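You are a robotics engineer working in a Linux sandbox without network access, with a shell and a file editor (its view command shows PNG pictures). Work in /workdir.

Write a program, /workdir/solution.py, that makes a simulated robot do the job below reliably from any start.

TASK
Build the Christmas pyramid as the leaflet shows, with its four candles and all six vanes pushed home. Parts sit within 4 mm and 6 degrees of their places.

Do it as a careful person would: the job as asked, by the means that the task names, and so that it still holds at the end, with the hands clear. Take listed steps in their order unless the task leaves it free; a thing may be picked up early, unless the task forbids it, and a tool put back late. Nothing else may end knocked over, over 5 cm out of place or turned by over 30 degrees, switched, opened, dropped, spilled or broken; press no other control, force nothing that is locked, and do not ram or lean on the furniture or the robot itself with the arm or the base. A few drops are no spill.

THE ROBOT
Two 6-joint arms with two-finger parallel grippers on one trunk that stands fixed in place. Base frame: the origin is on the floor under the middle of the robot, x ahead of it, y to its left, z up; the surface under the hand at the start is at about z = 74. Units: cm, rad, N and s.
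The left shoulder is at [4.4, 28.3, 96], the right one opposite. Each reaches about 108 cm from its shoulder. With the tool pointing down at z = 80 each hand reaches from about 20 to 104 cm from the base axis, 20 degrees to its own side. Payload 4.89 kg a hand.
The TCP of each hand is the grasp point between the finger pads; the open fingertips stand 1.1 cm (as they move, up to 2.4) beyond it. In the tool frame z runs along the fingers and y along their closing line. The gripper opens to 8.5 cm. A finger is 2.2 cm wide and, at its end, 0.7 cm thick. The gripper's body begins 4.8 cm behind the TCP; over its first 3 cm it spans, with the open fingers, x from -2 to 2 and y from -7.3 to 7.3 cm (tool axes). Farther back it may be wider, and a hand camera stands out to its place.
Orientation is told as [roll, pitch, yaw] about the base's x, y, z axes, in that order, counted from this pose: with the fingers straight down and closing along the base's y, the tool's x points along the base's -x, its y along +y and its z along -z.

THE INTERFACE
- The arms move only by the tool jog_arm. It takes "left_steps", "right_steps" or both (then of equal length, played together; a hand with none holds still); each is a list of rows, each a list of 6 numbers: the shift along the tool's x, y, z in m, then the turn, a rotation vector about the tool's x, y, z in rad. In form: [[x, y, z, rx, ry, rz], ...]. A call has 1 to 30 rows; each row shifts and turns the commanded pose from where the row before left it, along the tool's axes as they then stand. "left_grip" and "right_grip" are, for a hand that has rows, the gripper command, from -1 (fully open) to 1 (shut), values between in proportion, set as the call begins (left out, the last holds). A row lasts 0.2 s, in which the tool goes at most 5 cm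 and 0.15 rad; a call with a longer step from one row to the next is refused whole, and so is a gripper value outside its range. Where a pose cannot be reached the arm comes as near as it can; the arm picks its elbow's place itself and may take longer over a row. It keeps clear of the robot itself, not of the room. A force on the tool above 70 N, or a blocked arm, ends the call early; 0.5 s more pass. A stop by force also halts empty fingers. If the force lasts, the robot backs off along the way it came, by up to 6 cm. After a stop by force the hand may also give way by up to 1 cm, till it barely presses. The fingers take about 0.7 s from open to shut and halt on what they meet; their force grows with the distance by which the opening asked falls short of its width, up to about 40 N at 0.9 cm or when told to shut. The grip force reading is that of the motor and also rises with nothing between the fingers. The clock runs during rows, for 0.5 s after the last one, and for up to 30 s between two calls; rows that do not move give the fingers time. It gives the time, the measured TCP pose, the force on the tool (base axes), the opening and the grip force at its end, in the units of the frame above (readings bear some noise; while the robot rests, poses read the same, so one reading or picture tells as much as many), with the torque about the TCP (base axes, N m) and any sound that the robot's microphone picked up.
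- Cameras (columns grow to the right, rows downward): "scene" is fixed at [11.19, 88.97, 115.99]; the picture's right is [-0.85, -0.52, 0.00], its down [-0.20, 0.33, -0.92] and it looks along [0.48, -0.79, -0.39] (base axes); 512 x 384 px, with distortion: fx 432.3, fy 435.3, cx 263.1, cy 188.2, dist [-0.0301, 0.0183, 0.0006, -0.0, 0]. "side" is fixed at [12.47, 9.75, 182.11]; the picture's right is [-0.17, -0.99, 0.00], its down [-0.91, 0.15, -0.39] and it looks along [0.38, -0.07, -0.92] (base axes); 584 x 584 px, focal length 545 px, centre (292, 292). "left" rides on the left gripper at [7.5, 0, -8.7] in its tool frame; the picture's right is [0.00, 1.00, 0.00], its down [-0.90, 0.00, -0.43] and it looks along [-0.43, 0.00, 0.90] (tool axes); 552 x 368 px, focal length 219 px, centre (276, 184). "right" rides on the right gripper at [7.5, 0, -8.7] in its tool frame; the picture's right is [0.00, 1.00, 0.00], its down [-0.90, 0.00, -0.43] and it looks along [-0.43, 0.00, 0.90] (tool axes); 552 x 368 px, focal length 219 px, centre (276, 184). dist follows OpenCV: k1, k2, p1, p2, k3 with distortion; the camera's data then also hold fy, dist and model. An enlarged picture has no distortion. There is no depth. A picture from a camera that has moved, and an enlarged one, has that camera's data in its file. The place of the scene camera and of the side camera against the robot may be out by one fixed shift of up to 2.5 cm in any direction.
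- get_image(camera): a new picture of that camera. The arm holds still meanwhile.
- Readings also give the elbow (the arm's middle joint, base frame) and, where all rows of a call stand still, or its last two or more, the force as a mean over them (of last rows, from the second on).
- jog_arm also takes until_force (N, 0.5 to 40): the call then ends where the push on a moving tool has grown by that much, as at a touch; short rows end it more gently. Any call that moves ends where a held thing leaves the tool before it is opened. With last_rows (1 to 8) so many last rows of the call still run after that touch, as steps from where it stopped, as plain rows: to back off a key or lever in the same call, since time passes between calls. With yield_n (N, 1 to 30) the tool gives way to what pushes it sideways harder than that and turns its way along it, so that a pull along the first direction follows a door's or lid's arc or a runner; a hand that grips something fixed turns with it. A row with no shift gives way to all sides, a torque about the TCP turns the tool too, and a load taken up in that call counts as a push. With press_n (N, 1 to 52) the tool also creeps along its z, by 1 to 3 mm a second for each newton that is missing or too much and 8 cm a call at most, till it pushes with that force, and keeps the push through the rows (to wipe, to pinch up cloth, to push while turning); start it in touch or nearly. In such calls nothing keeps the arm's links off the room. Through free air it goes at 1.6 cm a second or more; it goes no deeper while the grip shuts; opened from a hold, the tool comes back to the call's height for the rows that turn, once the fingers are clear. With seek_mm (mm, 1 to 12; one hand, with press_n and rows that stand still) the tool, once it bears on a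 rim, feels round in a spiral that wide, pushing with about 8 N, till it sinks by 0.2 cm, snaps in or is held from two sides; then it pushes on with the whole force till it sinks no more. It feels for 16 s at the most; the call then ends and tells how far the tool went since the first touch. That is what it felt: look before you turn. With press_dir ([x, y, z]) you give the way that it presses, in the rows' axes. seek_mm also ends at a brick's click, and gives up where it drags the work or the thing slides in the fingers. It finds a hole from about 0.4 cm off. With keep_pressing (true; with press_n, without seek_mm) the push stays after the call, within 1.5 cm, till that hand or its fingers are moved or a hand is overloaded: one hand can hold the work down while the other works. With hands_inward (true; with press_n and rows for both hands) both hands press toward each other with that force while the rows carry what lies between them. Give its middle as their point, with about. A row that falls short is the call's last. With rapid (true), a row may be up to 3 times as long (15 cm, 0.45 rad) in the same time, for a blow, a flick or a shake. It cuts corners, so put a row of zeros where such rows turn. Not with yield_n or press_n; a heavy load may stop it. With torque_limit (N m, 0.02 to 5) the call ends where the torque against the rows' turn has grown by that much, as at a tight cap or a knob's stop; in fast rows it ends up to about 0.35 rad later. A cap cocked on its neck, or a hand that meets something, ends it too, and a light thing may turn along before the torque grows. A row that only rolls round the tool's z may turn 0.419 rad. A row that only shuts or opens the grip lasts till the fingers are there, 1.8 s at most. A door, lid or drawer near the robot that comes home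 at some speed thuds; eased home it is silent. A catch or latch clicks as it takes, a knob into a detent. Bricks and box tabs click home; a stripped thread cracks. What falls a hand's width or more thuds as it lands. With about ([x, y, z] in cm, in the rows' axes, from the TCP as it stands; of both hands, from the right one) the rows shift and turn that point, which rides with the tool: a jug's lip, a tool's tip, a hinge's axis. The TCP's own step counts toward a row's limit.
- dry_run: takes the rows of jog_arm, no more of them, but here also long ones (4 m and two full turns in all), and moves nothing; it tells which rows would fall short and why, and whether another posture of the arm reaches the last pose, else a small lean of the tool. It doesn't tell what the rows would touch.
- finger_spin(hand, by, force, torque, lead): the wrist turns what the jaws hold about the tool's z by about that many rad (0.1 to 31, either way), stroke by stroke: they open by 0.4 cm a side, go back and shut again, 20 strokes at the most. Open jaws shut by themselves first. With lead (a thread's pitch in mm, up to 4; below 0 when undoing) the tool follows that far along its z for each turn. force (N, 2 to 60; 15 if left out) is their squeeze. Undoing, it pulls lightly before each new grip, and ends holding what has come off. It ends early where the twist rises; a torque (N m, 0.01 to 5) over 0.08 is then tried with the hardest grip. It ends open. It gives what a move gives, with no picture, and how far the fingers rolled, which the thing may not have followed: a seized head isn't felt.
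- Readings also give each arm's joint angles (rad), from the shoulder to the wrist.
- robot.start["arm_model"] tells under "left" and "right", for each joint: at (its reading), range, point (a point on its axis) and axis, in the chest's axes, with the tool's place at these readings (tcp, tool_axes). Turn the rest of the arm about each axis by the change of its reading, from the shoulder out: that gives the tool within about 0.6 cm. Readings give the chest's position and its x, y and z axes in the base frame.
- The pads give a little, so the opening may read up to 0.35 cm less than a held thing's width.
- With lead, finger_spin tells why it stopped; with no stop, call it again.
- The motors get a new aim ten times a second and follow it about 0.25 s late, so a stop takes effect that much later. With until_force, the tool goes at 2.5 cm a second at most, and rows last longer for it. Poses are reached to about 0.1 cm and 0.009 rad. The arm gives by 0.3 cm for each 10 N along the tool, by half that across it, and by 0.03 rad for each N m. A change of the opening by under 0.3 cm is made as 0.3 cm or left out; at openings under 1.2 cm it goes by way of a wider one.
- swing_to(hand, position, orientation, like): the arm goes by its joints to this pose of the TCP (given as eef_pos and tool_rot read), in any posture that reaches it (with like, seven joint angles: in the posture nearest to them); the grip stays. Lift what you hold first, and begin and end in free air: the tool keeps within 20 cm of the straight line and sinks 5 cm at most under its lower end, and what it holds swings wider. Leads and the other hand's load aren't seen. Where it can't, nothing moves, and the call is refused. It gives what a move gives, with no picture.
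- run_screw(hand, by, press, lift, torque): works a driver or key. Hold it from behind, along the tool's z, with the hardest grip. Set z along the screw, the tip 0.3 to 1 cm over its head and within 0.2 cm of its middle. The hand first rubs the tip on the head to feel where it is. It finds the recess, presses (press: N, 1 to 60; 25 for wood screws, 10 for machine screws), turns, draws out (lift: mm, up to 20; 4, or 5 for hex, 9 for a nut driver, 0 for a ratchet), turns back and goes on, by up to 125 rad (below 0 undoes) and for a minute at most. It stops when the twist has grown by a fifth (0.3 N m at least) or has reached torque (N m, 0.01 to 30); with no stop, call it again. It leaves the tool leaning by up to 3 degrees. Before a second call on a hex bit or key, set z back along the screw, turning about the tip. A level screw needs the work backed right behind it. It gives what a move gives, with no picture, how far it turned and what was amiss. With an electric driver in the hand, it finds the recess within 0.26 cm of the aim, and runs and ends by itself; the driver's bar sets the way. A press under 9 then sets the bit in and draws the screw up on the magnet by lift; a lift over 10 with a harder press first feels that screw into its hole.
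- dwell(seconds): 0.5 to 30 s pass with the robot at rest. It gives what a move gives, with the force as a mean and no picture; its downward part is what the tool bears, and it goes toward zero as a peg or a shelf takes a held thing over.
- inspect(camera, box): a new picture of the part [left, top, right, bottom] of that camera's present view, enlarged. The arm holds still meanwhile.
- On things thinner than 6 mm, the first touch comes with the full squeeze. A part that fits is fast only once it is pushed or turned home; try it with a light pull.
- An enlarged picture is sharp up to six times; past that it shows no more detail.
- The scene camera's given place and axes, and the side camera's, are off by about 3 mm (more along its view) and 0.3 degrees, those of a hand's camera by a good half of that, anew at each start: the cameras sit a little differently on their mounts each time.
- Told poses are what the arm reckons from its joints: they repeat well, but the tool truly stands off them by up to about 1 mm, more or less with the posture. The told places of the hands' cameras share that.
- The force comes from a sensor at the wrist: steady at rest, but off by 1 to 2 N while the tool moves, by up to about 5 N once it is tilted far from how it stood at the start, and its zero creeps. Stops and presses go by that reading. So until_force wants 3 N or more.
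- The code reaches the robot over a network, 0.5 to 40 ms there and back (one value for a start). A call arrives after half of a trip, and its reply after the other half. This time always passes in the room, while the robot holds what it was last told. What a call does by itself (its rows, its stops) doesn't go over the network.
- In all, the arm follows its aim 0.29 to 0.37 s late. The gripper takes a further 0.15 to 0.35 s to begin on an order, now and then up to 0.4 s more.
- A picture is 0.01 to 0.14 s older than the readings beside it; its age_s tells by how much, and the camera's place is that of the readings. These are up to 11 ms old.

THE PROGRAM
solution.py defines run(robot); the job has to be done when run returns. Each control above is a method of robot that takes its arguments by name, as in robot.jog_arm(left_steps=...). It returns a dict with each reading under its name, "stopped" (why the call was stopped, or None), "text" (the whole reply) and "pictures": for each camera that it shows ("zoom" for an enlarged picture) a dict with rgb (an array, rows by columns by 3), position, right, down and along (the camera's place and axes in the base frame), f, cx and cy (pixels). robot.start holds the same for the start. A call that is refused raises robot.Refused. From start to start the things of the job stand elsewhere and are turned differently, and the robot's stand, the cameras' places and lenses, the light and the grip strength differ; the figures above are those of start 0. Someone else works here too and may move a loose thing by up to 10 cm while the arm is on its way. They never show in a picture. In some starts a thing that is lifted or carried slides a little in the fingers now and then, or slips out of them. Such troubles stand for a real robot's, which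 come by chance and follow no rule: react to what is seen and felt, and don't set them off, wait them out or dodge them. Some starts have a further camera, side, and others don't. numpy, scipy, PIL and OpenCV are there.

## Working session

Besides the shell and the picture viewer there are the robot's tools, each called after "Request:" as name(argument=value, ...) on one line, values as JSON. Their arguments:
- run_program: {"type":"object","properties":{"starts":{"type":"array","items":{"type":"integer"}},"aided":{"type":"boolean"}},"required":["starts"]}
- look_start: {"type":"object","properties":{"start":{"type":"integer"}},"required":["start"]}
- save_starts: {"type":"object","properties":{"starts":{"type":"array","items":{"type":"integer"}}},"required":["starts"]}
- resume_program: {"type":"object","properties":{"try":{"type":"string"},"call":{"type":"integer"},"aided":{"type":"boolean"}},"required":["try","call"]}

Start 0 reads:
time: 0.0
left_eef_pos: [66.8, 21.48, 105.24]
left_tool_rot: [0.0, 0.002, 0.0]
left_ft_force: [0.0, 0.0, 0.0]
left_wrist_torque: [0.0, 0.0, 0.0]
left_gripper_width: 8.52
left_gripper_force: 0.2
left_joint angles: [0.115, 0.339, 0.0, 1.401, 1.74, 1.571, 0.115]
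left_elbow: [20.01, 39.7, 136.09]
right_eef_pos: [64.05, -40.22, 102.69]
right_tool_rot: [0.0, 0.0, 0.0]
right_ft_force: [0.0, 0.0, 0.0]
right_wrist_torque: [0.0, 0.0, 0.0]
right_gripper_width: 8.52
right_gripper_force: 0.0
right_joint angles: [-0.202, 0.209, 0.0, 1.637, 1.847, 1.571, -0.202]
right_elbow: [14.8, -43.12, 137.61]
chest position: [-0.0, -0.01, 96.0]
chest axes: [[1.0, 0.0, 0.0], [0.0, 1.0, 0.0], [0.0, 0.0, 1.0]]
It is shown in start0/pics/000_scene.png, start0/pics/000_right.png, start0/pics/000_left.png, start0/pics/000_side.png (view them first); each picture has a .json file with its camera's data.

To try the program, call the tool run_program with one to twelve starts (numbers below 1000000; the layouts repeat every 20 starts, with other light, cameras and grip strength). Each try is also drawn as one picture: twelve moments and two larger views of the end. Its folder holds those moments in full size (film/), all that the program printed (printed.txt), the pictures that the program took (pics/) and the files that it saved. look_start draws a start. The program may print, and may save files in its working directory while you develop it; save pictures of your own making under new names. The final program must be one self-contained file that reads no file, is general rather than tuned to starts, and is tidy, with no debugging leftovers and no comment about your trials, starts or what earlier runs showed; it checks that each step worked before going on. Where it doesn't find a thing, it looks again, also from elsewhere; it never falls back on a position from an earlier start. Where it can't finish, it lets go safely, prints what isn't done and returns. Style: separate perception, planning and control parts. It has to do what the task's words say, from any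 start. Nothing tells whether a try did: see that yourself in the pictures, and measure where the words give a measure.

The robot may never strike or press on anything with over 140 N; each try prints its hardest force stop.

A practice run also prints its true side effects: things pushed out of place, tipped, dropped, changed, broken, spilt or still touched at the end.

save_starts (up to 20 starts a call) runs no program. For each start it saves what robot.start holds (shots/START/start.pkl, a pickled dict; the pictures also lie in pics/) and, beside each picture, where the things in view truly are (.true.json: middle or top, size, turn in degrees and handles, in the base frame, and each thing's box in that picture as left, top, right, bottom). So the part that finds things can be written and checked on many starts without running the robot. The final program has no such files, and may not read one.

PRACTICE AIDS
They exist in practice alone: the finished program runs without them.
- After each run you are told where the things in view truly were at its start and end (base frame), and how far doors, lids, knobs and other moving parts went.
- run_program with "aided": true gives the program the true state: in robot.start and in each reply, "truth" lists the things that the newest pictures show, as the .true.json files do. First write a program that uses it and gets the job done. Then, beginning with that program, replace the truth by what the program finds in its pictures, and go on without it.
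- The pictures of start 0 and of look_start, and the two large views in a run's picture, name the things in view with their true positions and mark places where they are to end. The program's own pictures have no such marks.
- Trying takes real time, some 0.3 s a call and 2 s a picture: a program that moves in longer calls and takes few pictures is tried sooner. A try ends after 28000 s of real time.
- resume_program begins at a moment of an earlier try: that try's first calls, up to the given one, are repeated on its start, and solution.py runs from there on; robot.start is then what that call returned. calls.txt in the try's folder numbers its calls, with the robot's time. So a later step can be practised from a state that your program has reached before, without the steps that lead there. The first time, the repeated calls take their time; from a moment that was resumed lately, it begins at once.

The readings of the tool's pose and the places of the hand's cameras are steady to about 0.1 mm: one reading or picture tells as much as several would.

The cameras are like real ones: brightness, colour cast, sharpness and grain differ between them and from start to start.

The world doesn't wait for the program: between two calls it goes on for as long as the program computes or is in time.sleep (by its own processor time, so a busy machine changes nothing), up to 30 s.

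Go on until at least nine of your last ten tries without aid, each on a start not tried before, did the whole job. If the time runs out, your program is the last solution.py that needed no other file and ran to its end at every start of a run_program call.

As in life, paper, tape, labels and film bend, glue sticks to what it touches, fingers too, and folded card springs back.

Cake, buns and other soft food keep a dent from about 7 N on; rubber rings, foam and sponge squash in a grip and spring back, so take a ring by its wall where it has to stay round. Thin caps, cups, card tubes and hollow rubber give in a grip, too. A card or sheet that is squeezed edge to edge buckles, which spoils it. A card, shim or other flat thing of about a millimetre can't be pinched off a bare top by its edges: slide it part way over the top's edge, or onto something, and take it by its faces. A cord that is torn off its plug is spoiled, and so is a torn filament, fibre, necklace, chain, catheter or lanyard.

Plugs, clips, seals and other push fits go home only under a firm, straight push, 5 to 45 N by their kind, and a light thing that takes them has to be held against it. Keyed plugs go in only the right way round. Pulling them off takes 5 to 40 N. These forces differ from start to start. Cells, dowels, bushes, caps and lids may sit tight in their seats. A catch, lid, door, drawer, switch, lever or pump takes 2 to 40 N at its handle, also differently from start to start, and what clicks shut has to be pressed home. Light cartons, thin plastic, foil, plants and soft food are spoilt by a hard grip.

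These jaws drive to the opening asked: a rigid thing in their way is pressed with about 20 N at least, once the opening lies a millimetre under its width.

```bash
cd /workdir; ls -laR . | head -60; nproc; free -g; python3 -c "import cv2, scipy, numpy; print(cv2.__version__, scipy.__version__, numpy.__version__)"; python3 --version
```

```text
.:
total 16
drwxr-xr-x  4 agent agent 4096 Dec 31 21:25 .
drwxr-xr-x 22 root  root  4096 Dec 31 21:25 ..
drwxr-xr-x  2 agent agent 4096 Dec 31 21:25 pics
drwxr-xr-x  3 agent agent 4096 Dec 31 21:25 start0

./pics:
total 8
drwxr-xr-x 2 agent agent 4096 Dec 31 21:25 .
drwxr-xr-x 4 agent agent 4096 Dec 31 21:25 ..

./start0:
total 12
drwxr-xr-x 3 agent agent 4096 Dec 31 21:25 .
drwxr-xr-x 4 agent agent 4096 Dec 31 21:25 ..
drwxr-xr-x 2 agent agent 4096 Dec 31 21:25 pics

./start0/pics:
total 1468
drwxr-xr-x 2 agent agent   4096 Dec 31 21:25 .
drwxr-xr-x 3 agent agent   4096 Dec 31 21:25 ..
-rw-r--r-- 1 agent agent    192 Jan  1  1970 000_left.json
-rw-r--r-- 1 agent agent 267098 Jan  1  1970 000_left.png
-rw-r--r-- 1 agent agent    194 Jan  1  1970 000_right.json
-rw-r--r-- 1 agent agent 269942 Jan  1  1970 000_right.png
-rw-r--r-- 1 agent agent    272 Jan  1  1970 000_scene.json
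-rw-r--r-- 1 agent agent 358203 Jan  1  1970 000_scene.png
-rw-r--r-- 1 agent agent    196 Jan  1  1970 000_side.json
-rw-r--r-- 1 agent agent 577432 Jan  1  1970 000_side.png
2
               total        used        free      shared  buff/cache   available
Mem:               3           0           3           0           0           3
Swap:              0           0           0
4.12.0 1.16.1 2.3.5
Python 3.13.15
```

View /workdir/start0/pics/000_scene.png

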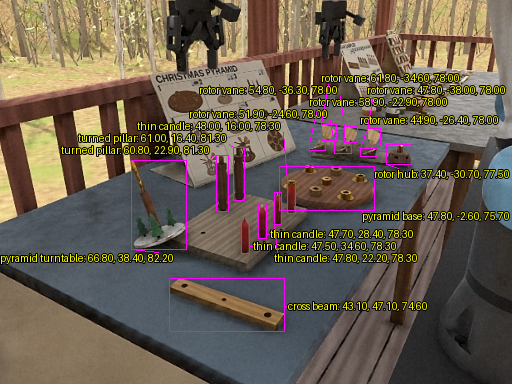

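View /workdir/start0/pics/000_right.png

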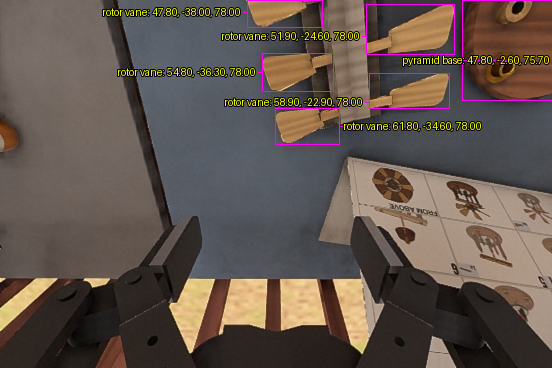

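View /workdir/start0/pics/000_left.png

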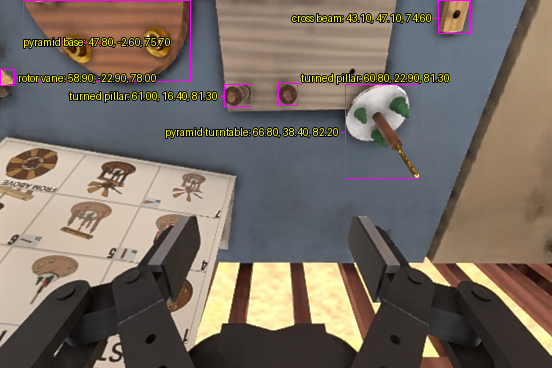

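View /workdir/start0/pics/000_side.png

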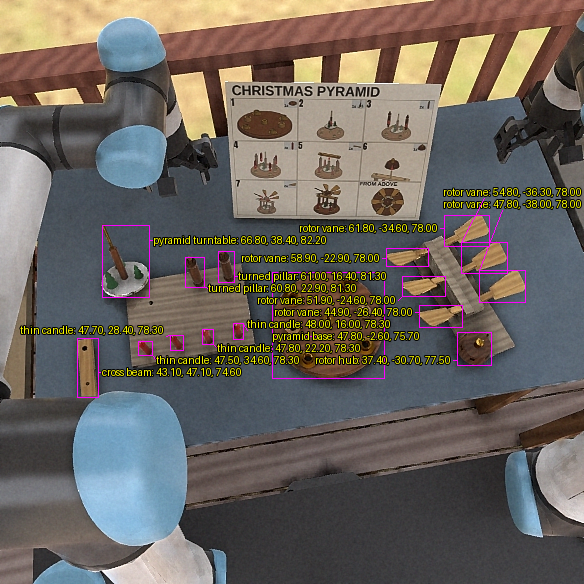

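Request:
save_starts(starts=[0,1,2,3,4,5,6,7,8,9,10,11,12,13,14,15,16,17,18,19])

```text
shots/0: start.pkl, pics/000_scene.true.json, pics/000_right.true.json, pics/000_left.true.json, pics/000_side.true.json
shots/1: start.pkl, pics/000_scene.true.json, pics/000_right.true.json, pics/000_left.true.json, pics/000_side.true.json
shots/2: start.pkl, pics/000_scene.true.json, pics/000_right.true.json, pics/000_left.true.json, pics/000_side.true.json
shots/3: start.pkl, pics/000_scene.true.json, pics/000_right.true.json, pics/000_left.true.json, pics/000_side.true.json
shots/4: start.pkl, pics/000_scene.true.json, pics/000_right.true.json, pics/000_left.true.json, pics/000_side.true.json
shots/5: start.pkl, pics/000_scene.true.json, pics/000_right.true.json, pics/000_left.true.json, pics/000_side.true.json
shots/6: start.pkl, pics/000_scene.true.json, pics/000_right.true.json, pics/000_left.true.json, pics/000_side.true.json
shots/7: start.pkl, pics/000_scene.true.json, pics/000_right.true.json, pics/000_left.true.json, pics/000_side.true.json
shots/8: start.pkl, pics/000_scene.true.json, pics/000_right.true.json, pics/000_left.true.json, pics/000_side.true.json
shots/9: start.pkl, pics/000_scene.true.json, pics/000_right.true.json, pics/000_left.true.json, pics/000_side.true.json
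shots/10: start.pkl, pics/000_scene.true.json, pics/000_right.true.json, pics/000_left.true.json, pics/000_side.true.json
shots/11: start.pkl, pics/000_scene.true.json, pics/000_right.true.json, pics/000_left.true.json, pics/000_side.true.json
shots/12: start.pkl, pics/000_scene.true.json, pics/000_right.true.json, pics/000_left.true.json, pics/000_side.true.json
shots/13: start.pkl, pics/000_scene.true.json, pics/000_right.true.json, pics/000_left.true.json, pics/000_side.true.json
shots/14: start.pkl, pics/000_scene.true.json, pics/000_right.true.json, pics/000_left.true.json, pics/000_side.true.json
shots/15: start.pkl, pics/000_scene.true.json, pics/000_right.true.json, pics/000_left.true.json, pics/000_side.true.json
shots/16: start.pkl, pics/000_scene.true.json, pics/000_right.true.json, pics/000_left.true.json, pics/000_side.true.json
shots/17: start.pkl, pics/000_scene.true.json, pics/000_right.true.json, pics/000_left.true.json, pics/000_side.true.json
shots/18: start.pkl, pics/000_scene.true.json, pics/000_right.true.json, pics/000_left.true.json, pics/000_side.true.json
shots/19: start.pkl, pics/000_scene.true.json, pics/000_right.true.json, pics/000_left.true.json, pics/000_side.true.json
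```

```bash
cd /workdir; cat start0/pics/*.json; echo; ls -R shots | head -40
```

```text
{"position": [59.32, 21.5, 114.06], "right": [0.0007, 1.0, 0.0005], "down": [0.9036, -0.0009, 0.4284], "along": [0.4284, 0.0002, -0.9036], "f": 219.2, "cx": 276.0, "cy": 184.0, "age_s": 0.026}{"position": [56.57, -40.2, 111.38], "right": [0.001, 1.0, -0.0004], "down": [0.9032, -0.0007, 0.4293], "along": [0.4293, -0.0008, -0.9032], "f": 219.2, "cx": 276.0, "cy": 184.0, "age_s": 0.026}{"position": [11.19, 88.97, 115.99], "right": [-0.855, -0.5186, 0.0], "down": [-0.2006, 0.3307, -0.9222], "along": [0.4783, -0.7884, -0.3868], "f": 432.3, "cx": 263.1, "cy": 188.2, "fy": 435.3, "dist": [-0.0301, 0.0183, 0.0006, -0.0, 0], "model": "radial", "age_s": 0.096}{"position": [12.47, 9.75, 182.11], "right": [-0.1679, -0.9858, 0.0], "down": [-0.9087, 0.1548, -0.3876], "along": [0.3821, -0.0651, -0.9218], "f": 544.9, "cx": 292.0, "cy": 292.0, "age_s": 0.058}
shots:
0
1
10
11
12
13
14
15
16
17
18
19
2
3
4
5
6
7
8
9

shots/0:
pics
start.pkl

shots/0/pics:
000_left.json
000_left.png
000_left.true.json
000_right.json
000_right.png
000_right.true.json
000_scene.json
000_scene.png
000_scene.true.json
000_side.json
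000_side.png
000_side.true.json
```

```bash
cd /workdir; cat shots/0/pics/000_side.true.json; echo; python3 -c "
import pickle
d=pickle.load(open('shots/0/start.pkl','rb'))
for k,v in d.items():
    if k=='pictures':
        for c,p in v.items(): print(c,{a:(b.shape if a=='rgb' else b) for a,b in p.items()})
    else: print(k,v)
"
```

```text
{"time_s": 0.0, "things": [{"name": "pyramid base", "centre": [47.8, -2.6, 75.7], "size": [23.2, 23.2, 3.4], "yaw": -86.0, "tilt": 0, "foot_top_z": [74.0, 77.4], "box": [272, 272, 384, 378]}, {"name": "pyramid turntable", "centre": [66.8, 38.4, 82.2], "size": [10.0, 9.8, 16.7], "yaw": 115.0, "tilt": 20, "foot_top_z": [72.1, 92.3], "box": [102, 225, 149, 297]}, {"name": "turned pillar", "centre": [60.8, 22.9, 81.3], "size": [2.2, 2.2, 13.5], "yaw": -179.0, "tilt": 0, "foot_top_z": [74.6, 88.1], "box": [185, 257, 204, 287]}, {"name": "turned pillar", "centre": [61.0, 16.4, 81.3], "size": [2.2, 2.2, 13.5], "yaw": -179.0, "tilt": 0, "foot_top_z": [74.6, 88.1], "box": [218, 251, 234, 282]}, {"name": "thin candle", "centre": [47.5, 34.6, 78.3], "size": [1.4, 1.4, 7.4], "yaw": -179.0, "tilt": 0, "foot_top_z": [74.6, 82.0], "box": [138, 341, 152, 355]}, {"name": "thin candle", "centre": [47.7, 28.4, 78.3], "size": [1.4, 1.4, 7.4], "yaw": -179.0, "tilt": 0, "foot_top_z": [74.6, 82.0], "box": [170, 335, 183, 350]}, {"name": "thin candle", "centre": [47.8, 22.2, 78.3], "size": [1.4, 1.4, 7.4], "yaw": -179.0, "tilt": 0, "foot_top_z": [74.6, 82.0], "box": [202, 329, 213, 344]}, {"name": "thin candle", "centre": [48.0, 16.0, 78.3], "size": [1.4, 1.4, 7.4], "yaw": -179.0, "tilt": 0, "foot_top_z": [74.6, 82.0], "box": [233, 323, 243, 339]}, {"name": "cross beam", "centre": [43.1, 47.1, 74.6], "size": [19.0, 2.8, 1.2], "yaw": 3.0, "tilt": 0, "foot_top_z":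 [74.0, 75.2], "box": [77, 338, 98, 397]}, {"name": "rotor hub", "centre": [37.4, -30.7, 77.5], "size": [6.9, 6.9, 5.4], "yaw": 148.0, "tilt": 0, "foot_top_z": [74.8, 80.2], "box": [457, 332, 491, 365]}, {"name": "rotor vane", "centre": [44.9, -26.4, 78.0], "size": [11.4, 4.3, 2.5], "yaw": 104.0, "tilt": 17, "foot_top_z": [75.2, 80.9], "box": [419, 305, 462, 327]}, {"name": "rotor vane", "centre": [51.9, -24.6, 78.0], "size": [11.4, 4.3, 2.5], "yaw": 104.0, "tilt": 17, "foot_top_z": [75.2, 80.9], "box": [402, 276, 445, 296]}, {"name": "rotor vane", "centre": [58.9, -22.9, 78.0], "size": [11.4, 4.3, 2.5], "yaw": 104.0, "tilt": 17, "foot_top_z": [75.2, 80.9], "box": [386, 248, 428, 266]}, {"name": "rotor vane", "centre": [47.8, -38.0, 78.0], "size": [11.4, 4.3, 2.5], "yaw": -76.0, "tilt": 17, "foot_top_z": [75.2, 80.9], "box": [479, 270, 525, 302]}, {"name": "rotor vane", "centre": [54.8, -36.3, 78.0], "size": [11.4, 4.3, 2.5], "yaw": -76.0, "tilt": 17, "foot_top_z": [75.2, 80.9], "box": [461, 242, 507, 273]}, {"name": "rotor vane", "centre": [61.8, -34.6, 78.0], "size": [11.4, 4.3, 2.5], "yaw": -76.0, "tilt": 17, "foot_top_z": [75.2, 80.9], "box": [444, 215, 489, 246]}]}
stopped None
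text time: 0.0
left_eef_pos: [66.8, 21.48, 105.24]
left_tool_rot: [0.0, 0.002, 0.0]
left_ft_force: [0.0, 0.0, 0.0]
left_wrist_torque: [0.0, 0.0, 0.0]
left_gripper_width: 8.52
left_gripper_force: 0.2
left_joint angles: [0.115, 0.339, 0.0, 1.401, 1.74, 1.571, 0.115]
left_elbow: [20.01, 39.7, 136.09]
right_eef_pos: [64.05, -40.22, 102.69]
right_tool_rot: [0.0, 0.0, 0.0]
right_ft_force: [0.0, 0.0, 0.0]
right_wrist_torque: [0.0, 0.0, 0.0]
right_gripper_width: 8.52
right_gripper_force: 0.0
right_joint angles: [-0.202, 0.209, 0.0, 1.637, 1.847, 1.571, -0.202]
right_elbow: [14.8, -43.12, 137.61]
chest position: [-0.0, -0.01, 96.0]
chest axes: [[1.0, 0.0, 0.0], [0.0, 1.0, 0.0], [0.0, 0.0, 1.0]]
time 0.0
left_eef_pos [66.8, 21.48, 105.24]
left_tool_rot [0.0, 0.002, 0.0]
left_ft_force [0.0, 0.0, 0.0]
left_wrist_torque [0.0, 0.0, 0.0]
left_gripper_width 8.52
left_gripper_force 0.2
left_joint angles [0.115, 0.339, 0.0, 1.401, 1.74, 1.571, 0.115]
left_elbow [20.01, 39.7, 136.09]
right_eef_pos [64.05, -40.22, 102.69]
right_tool_rot [0.0, 0.0, 0.0]
right_ft_force [0.0, 0.0, 0.0]
right_wrist_torque [0.0, 0.0, 0.0]
right_gripper_width 8.52
right_gripper_force 0.0
right_joint angles [-0.202, 0.209, 0.0, 1.637, 1.847, 1.571, -0.202]
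right_elbow [14.8, -43.12, 137.61]
chest position [-0.0, -0.01, 96.0]
chest axes [[1.0, 0.0, 0.0], [0.0, 1.0, 0.0], [0.0, 0.0, 1.0]]
scene {'position': array([ 11.19,  88.97, 115.99]), 'right': array([-0.855 , -0.5186,  0.    ]), 'down': array([-0.2006,  0.3307, -0.9222]), 'along': array([ 0.4783, -0.7884, -0.3868]), 'f': 432.3, 'cx': 263.1, 'cy': 188.2, 'fy': 435.3, 'dist': array([-0.0301,  0.0183,  0.0006, -0.    ,  0.    ]), 'model': 'radial', 'age_s': 0.096, 'rgb': (384, 512, 3)}
right {'position': array([ 56.57, -40.2 , 111.38]), 'right': array([ 1.e-03,  1.e+00, -4.e-04]), 'down': array([ 9.032e-01, -7.000e-04,  4.293e-01]), 'along': array([ 4.293e-01, -8.000e-04, -9.032e-01]), 'f': 219.2, 'cx': 276.0, 'cy': 184.0, 'age_s': 0.026, 'rgb': (368, 552, 3)}
left {'position': array([ 59.32,  21.5 , 114.06]), 'right': array([7.e-04, 1.e+00, 5.e-04]), 'down': array([ 9.036e-01, -9.000e-04,  4.284e-01]), 'along': array([ 4.284e-01,  2.000e-04, -9.036e-01]), 'f': 219.2, 'cx': 276.0, 'cy': 184.0, 'age_s': 0.026, 'rgb': (368, 552, 3)}
side {'position': array([ 12.47,   9.75, 182.11]), 'right': array([-0.1679, -0.9858,  0.    ]), 'down': array([-0.9087,  0.1548, -0.3876]), 'along': array([ 0.3821, -0.0651, -0.9218]), 'f': 544.9, 'cx': 292.0, 'cy': 292.0, 'age_s': 0.058, 'rgb': (584, 584, 3)}
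arm_model {'left': {'at': [0.11554, 0.33912, 0.0, 1.40115, 1.73922, 1.57149, 0.11554], 'range': [[-2.96706, 2.96706], [-1.65806, 1.95477], [0.0, 0.0], [0.03491, 2.86234], [-1.15192, 4.76475], [-2.96706, 2.96706], [-3.05433, 3.05433]], 'point': [[6.0, 42.0, 0.0], [4.41, 28.29, 0.0], [4.41, 28.29, 0.0], [19.97, 39.67, 40.08], [58.35, 35.22, 33.47], [56.88, 22.6, 33.47], [66.81, 21.46, 23.46]], 'axis': [[0.0, 0.0, -1.0], [0.1153, 0.9933, 0.0], [0.0, 0.0, 0.0], [0.1153, 0.9933, 0.0], [-0.1153, -0.9933, 0.0], [0.9933, -0.1153, -0.001], [0.0009, -0.0009, 1.0]], 'slides': [False, False, False, False, False, False, False], 'tcp': [66.79, 21.47, 9.25], 'tool_axes': [[-1.0, 0.0, 0.0009], [0.0, 1.0, 0.0009], [-0.0009, 0.0009, -1.0]]}, 'right': {'at': [-0.20193, 0.20926, 0.0, 1.63764, 1.84656, 1.57097, -0.20176], 'range': [[-2.96706, 2.96706], [-1.65806, 1.95477], [0.0, 0.0], [0.03491, 2.86234], [-1.15192, 4.76475], [-2.96706, 2.96706], [-3.05433, 3.05433]], 'point': [[6.0, -42.0, 0.0], [8.77, -28.48, 0.0], [8.77, -28.48, 0.0], [14.79, -43.08, 41.57], [51.74, -50.65, 30.89], [54.29, -38.21, 30.89], [64.08, -40.21, 20.89]], 'axis': [[0.0, 0.0, 1.0], [0.2005, 0.9797, 0.0], [0.0, 0.0, 0.0], [0.2005, 0.9797, 0.0], [-0.2005, -0.9797, 0.0], [-0.9797, 0.2005, 0.0002], [-0.0003, -0.0001, -1.0]], 'slides': [False, False, False, False, False, False, False], 'tcp': [64.08, -40.21, 6.68], 'tool_axes': [[-1.0, 0.0001, 0.0003], [0.0001, 1.0, -0.0001], [-0.0003, -0.0001, -1.0]]}}
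```

```bash
cd /workdir; mkdir -p tmp; python3 -c "
from PIL import Image
import numpy as np
for cam,(w,h),cols in (('side',(584,584),3),('scene',(512,384),3)):
  for k in range(4):
    ids=list(range(k*6,min(20,k*6+6)))
    im=Image.new('RGB',(w*cols,h*2))
    for j,i in enumerate(ids):
        im.paste(Image.open(f'shots/{i}/pics/000_{cam}.png').resize((w,h)),((j%cols)*w,(j//cols)*h))
    im.save(f'tmp/m_{cam}{k}.png')
"
```

```text
(no output)
```

View /workdir/tmp/m_side0.png

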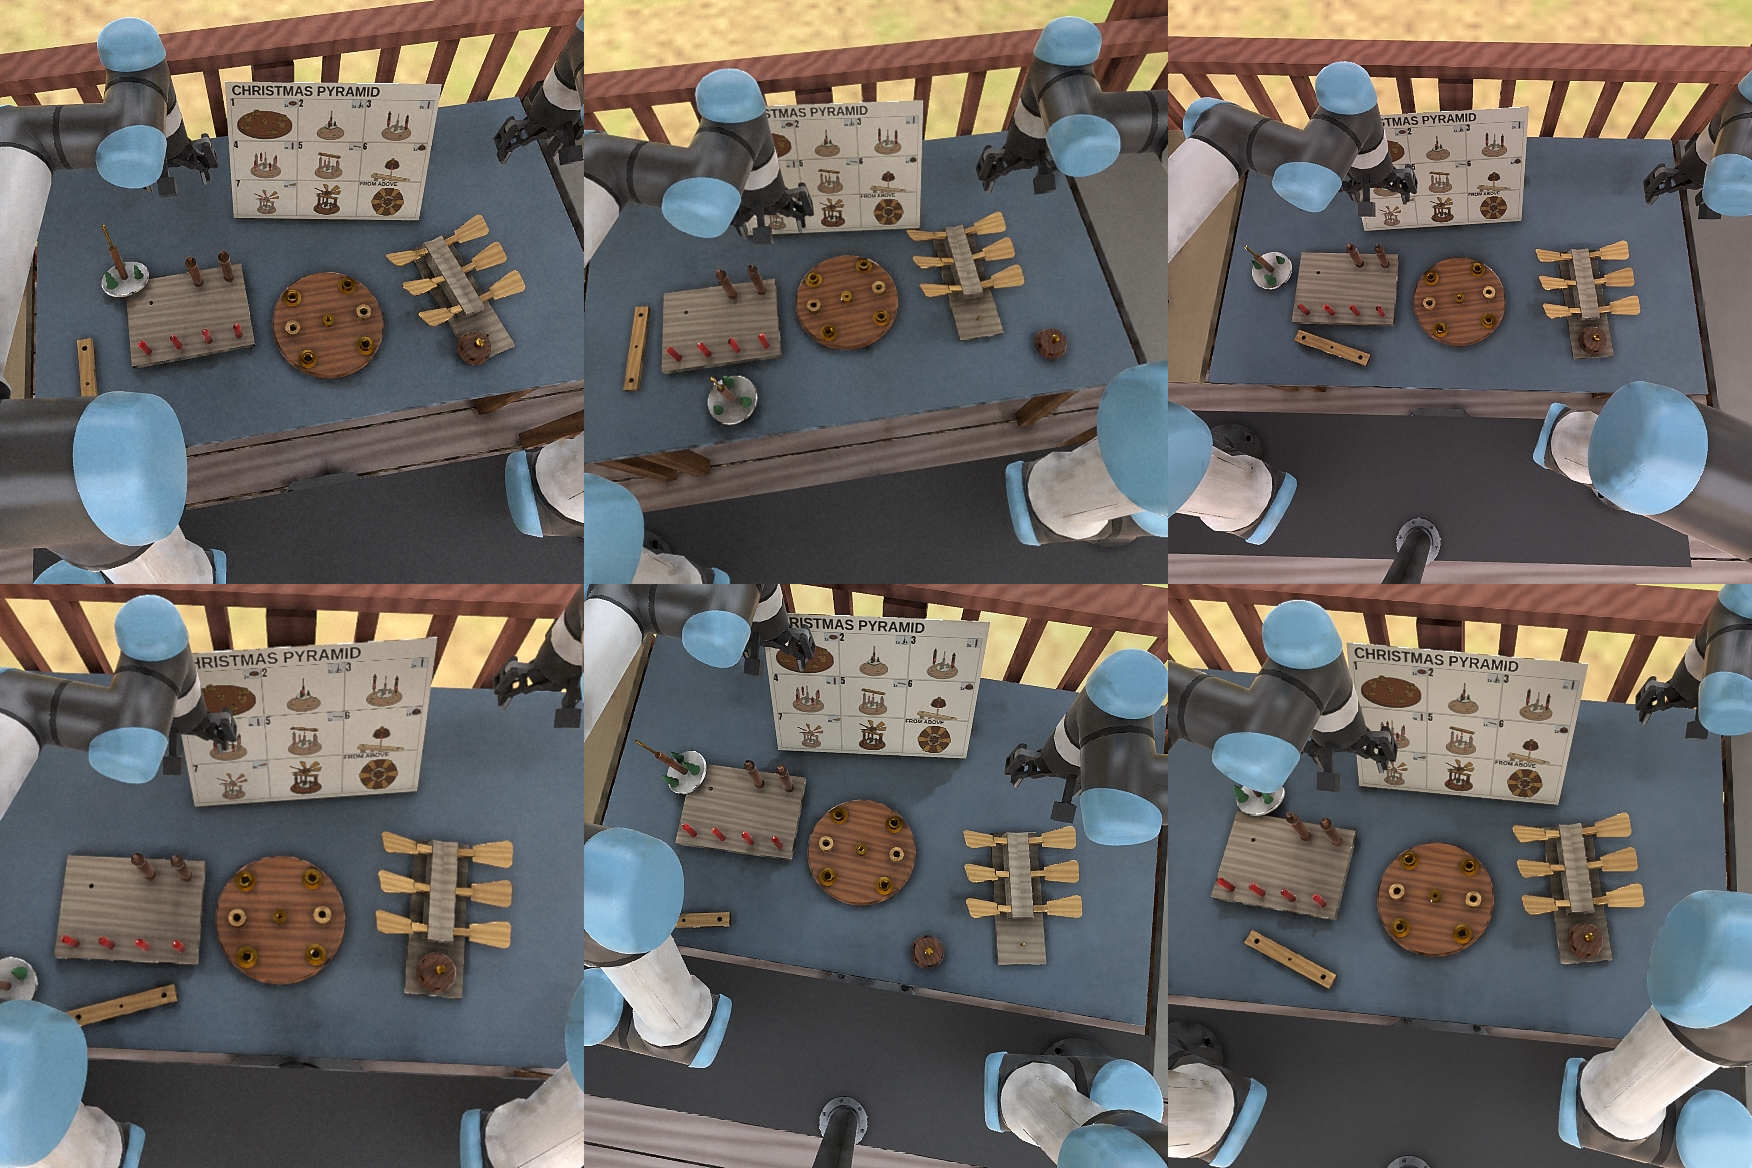

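View /workdir/tmp/m_scene0.png

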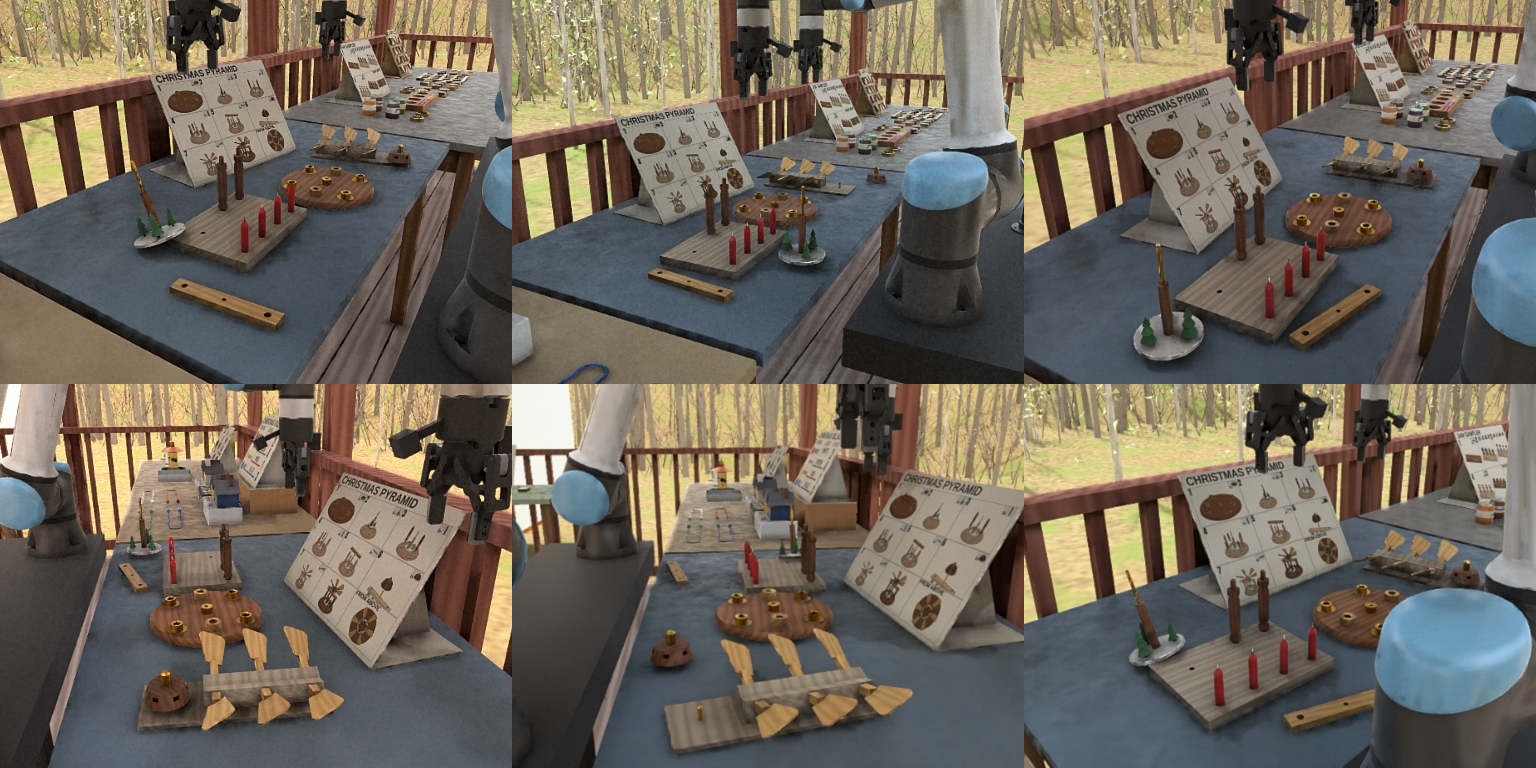

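View /workdir/tmp/m_side1.png

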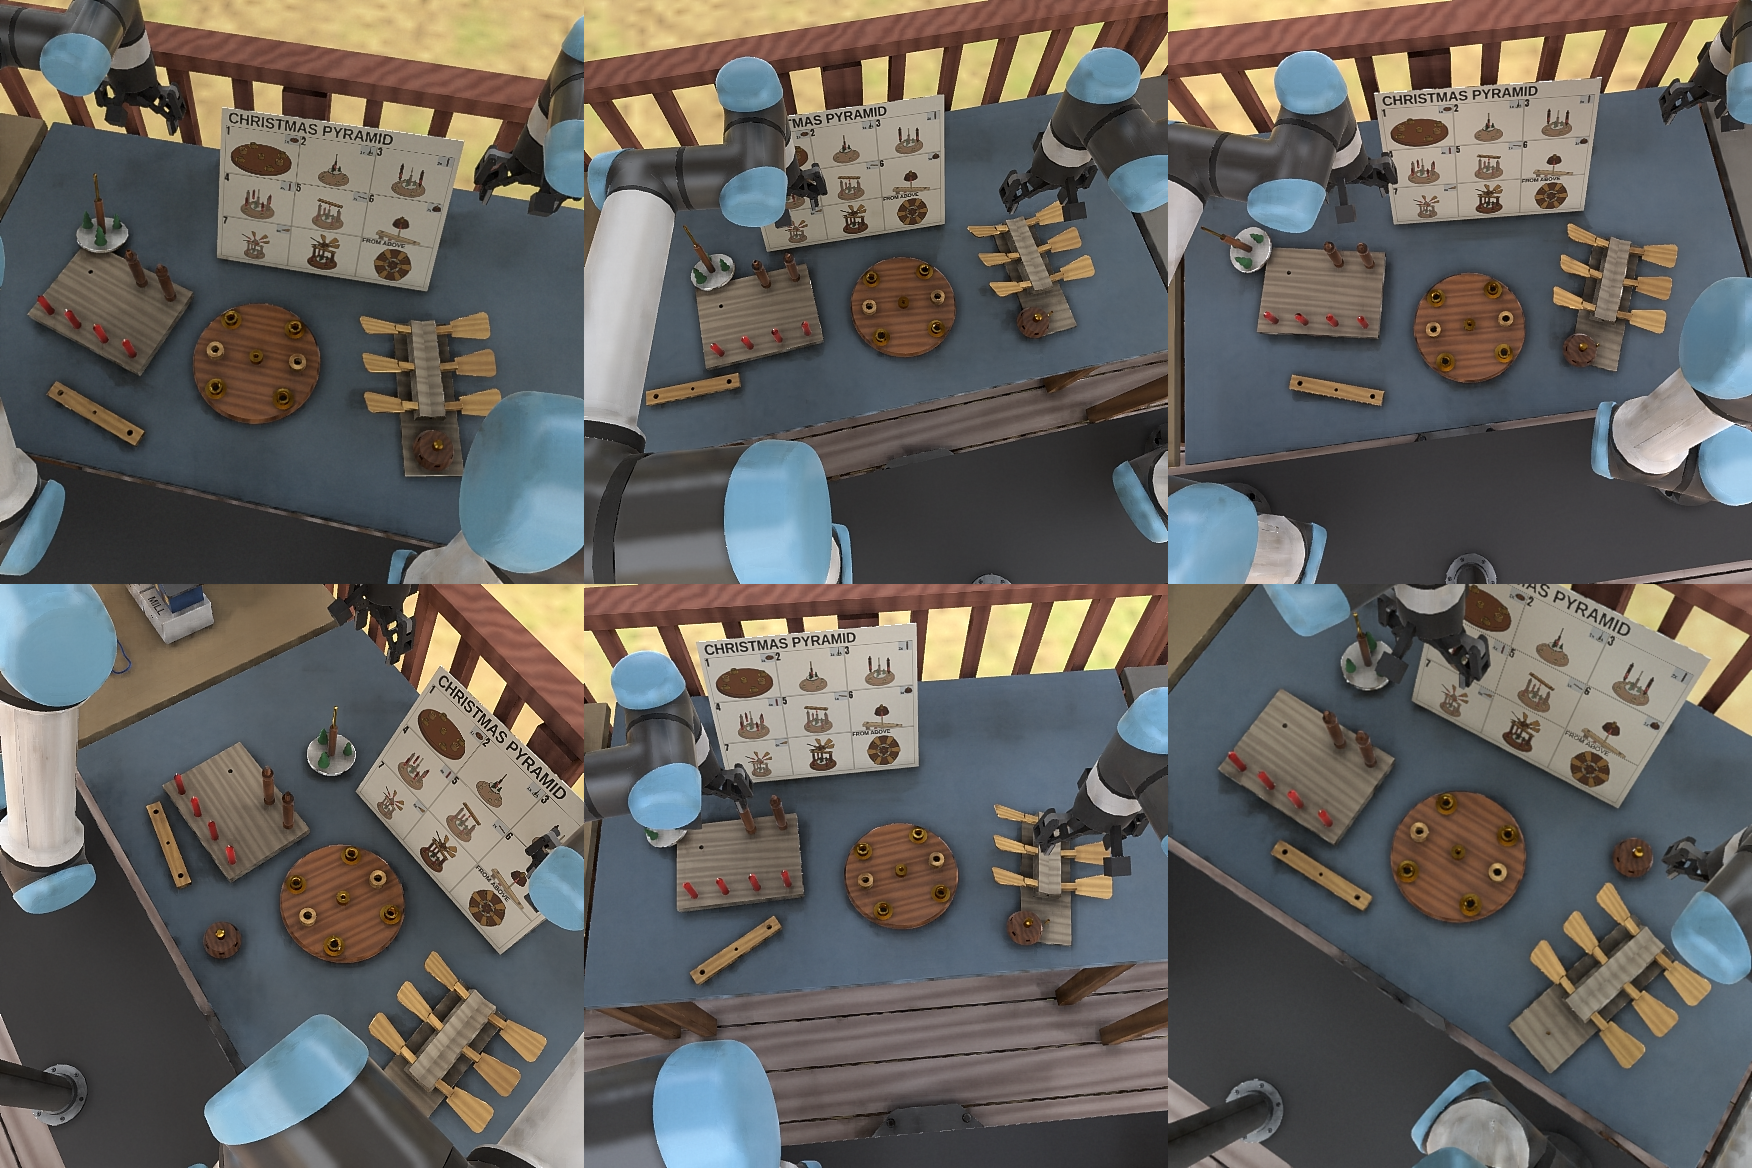

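View /workdir/tmp/m_side2.png

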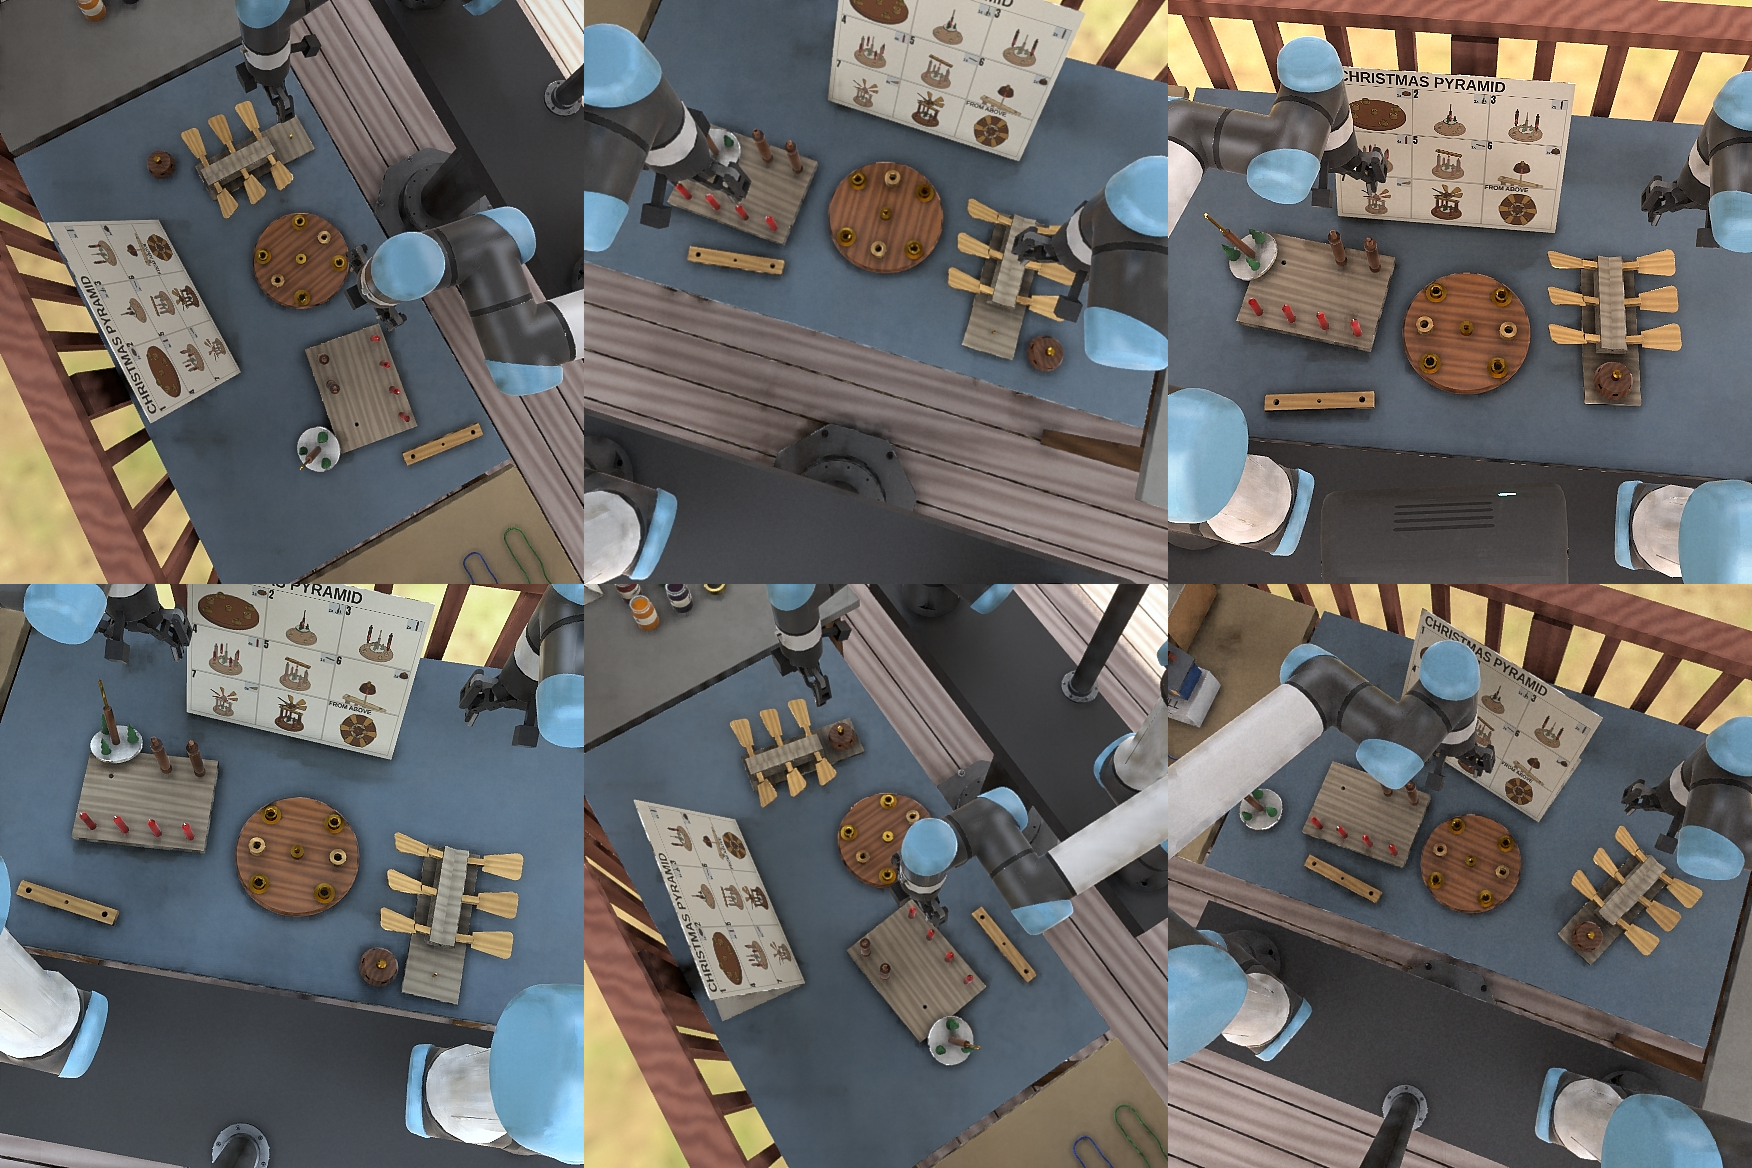

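```bash
cd /workdir; python3 -c "
import json,pickle,glob
for i in range(20):
    th={}
    for f in glob.glob(f'shots/{i}/pics/*.true.json'):
        for t in json.load(open(f))['things']:
            th[(t['name'],tuple(t['centre']))]=t
    d=pickle.load(open(f'shots/{i}/start.pkl','rb'))
    print('---',i,d['left_eef_pos'],d['right_eef_pos'],d['scene']['position'],d['side']['position'], d['chest position'])
    cnt={}
    for (n,c),t in sorted(th.items()):
        cnt[n]=cnt.get(n,0)+1
        if cnt[n]<=1 or (n=='rotor vane' and cnt[n]==6): print('  ',n,c,t['size'],t['yaw'],t['tilt'],t['foot_top_z'],{k:v for k,v in t.items() if k not in ('name','centre','size','yaw','tilt','foot_top_z','box')} or '')
"
```

```text
Traceback (most recent call last):
  File "<string>", line 9, in <module>
    print('---',i,d['left_eef_pos'],d['right_eef_pos'],d['scene']['position'],d['side']['position'], d['chest position'])
                                                       ~^^^^^^^^^
KeyError: 'scene'
```

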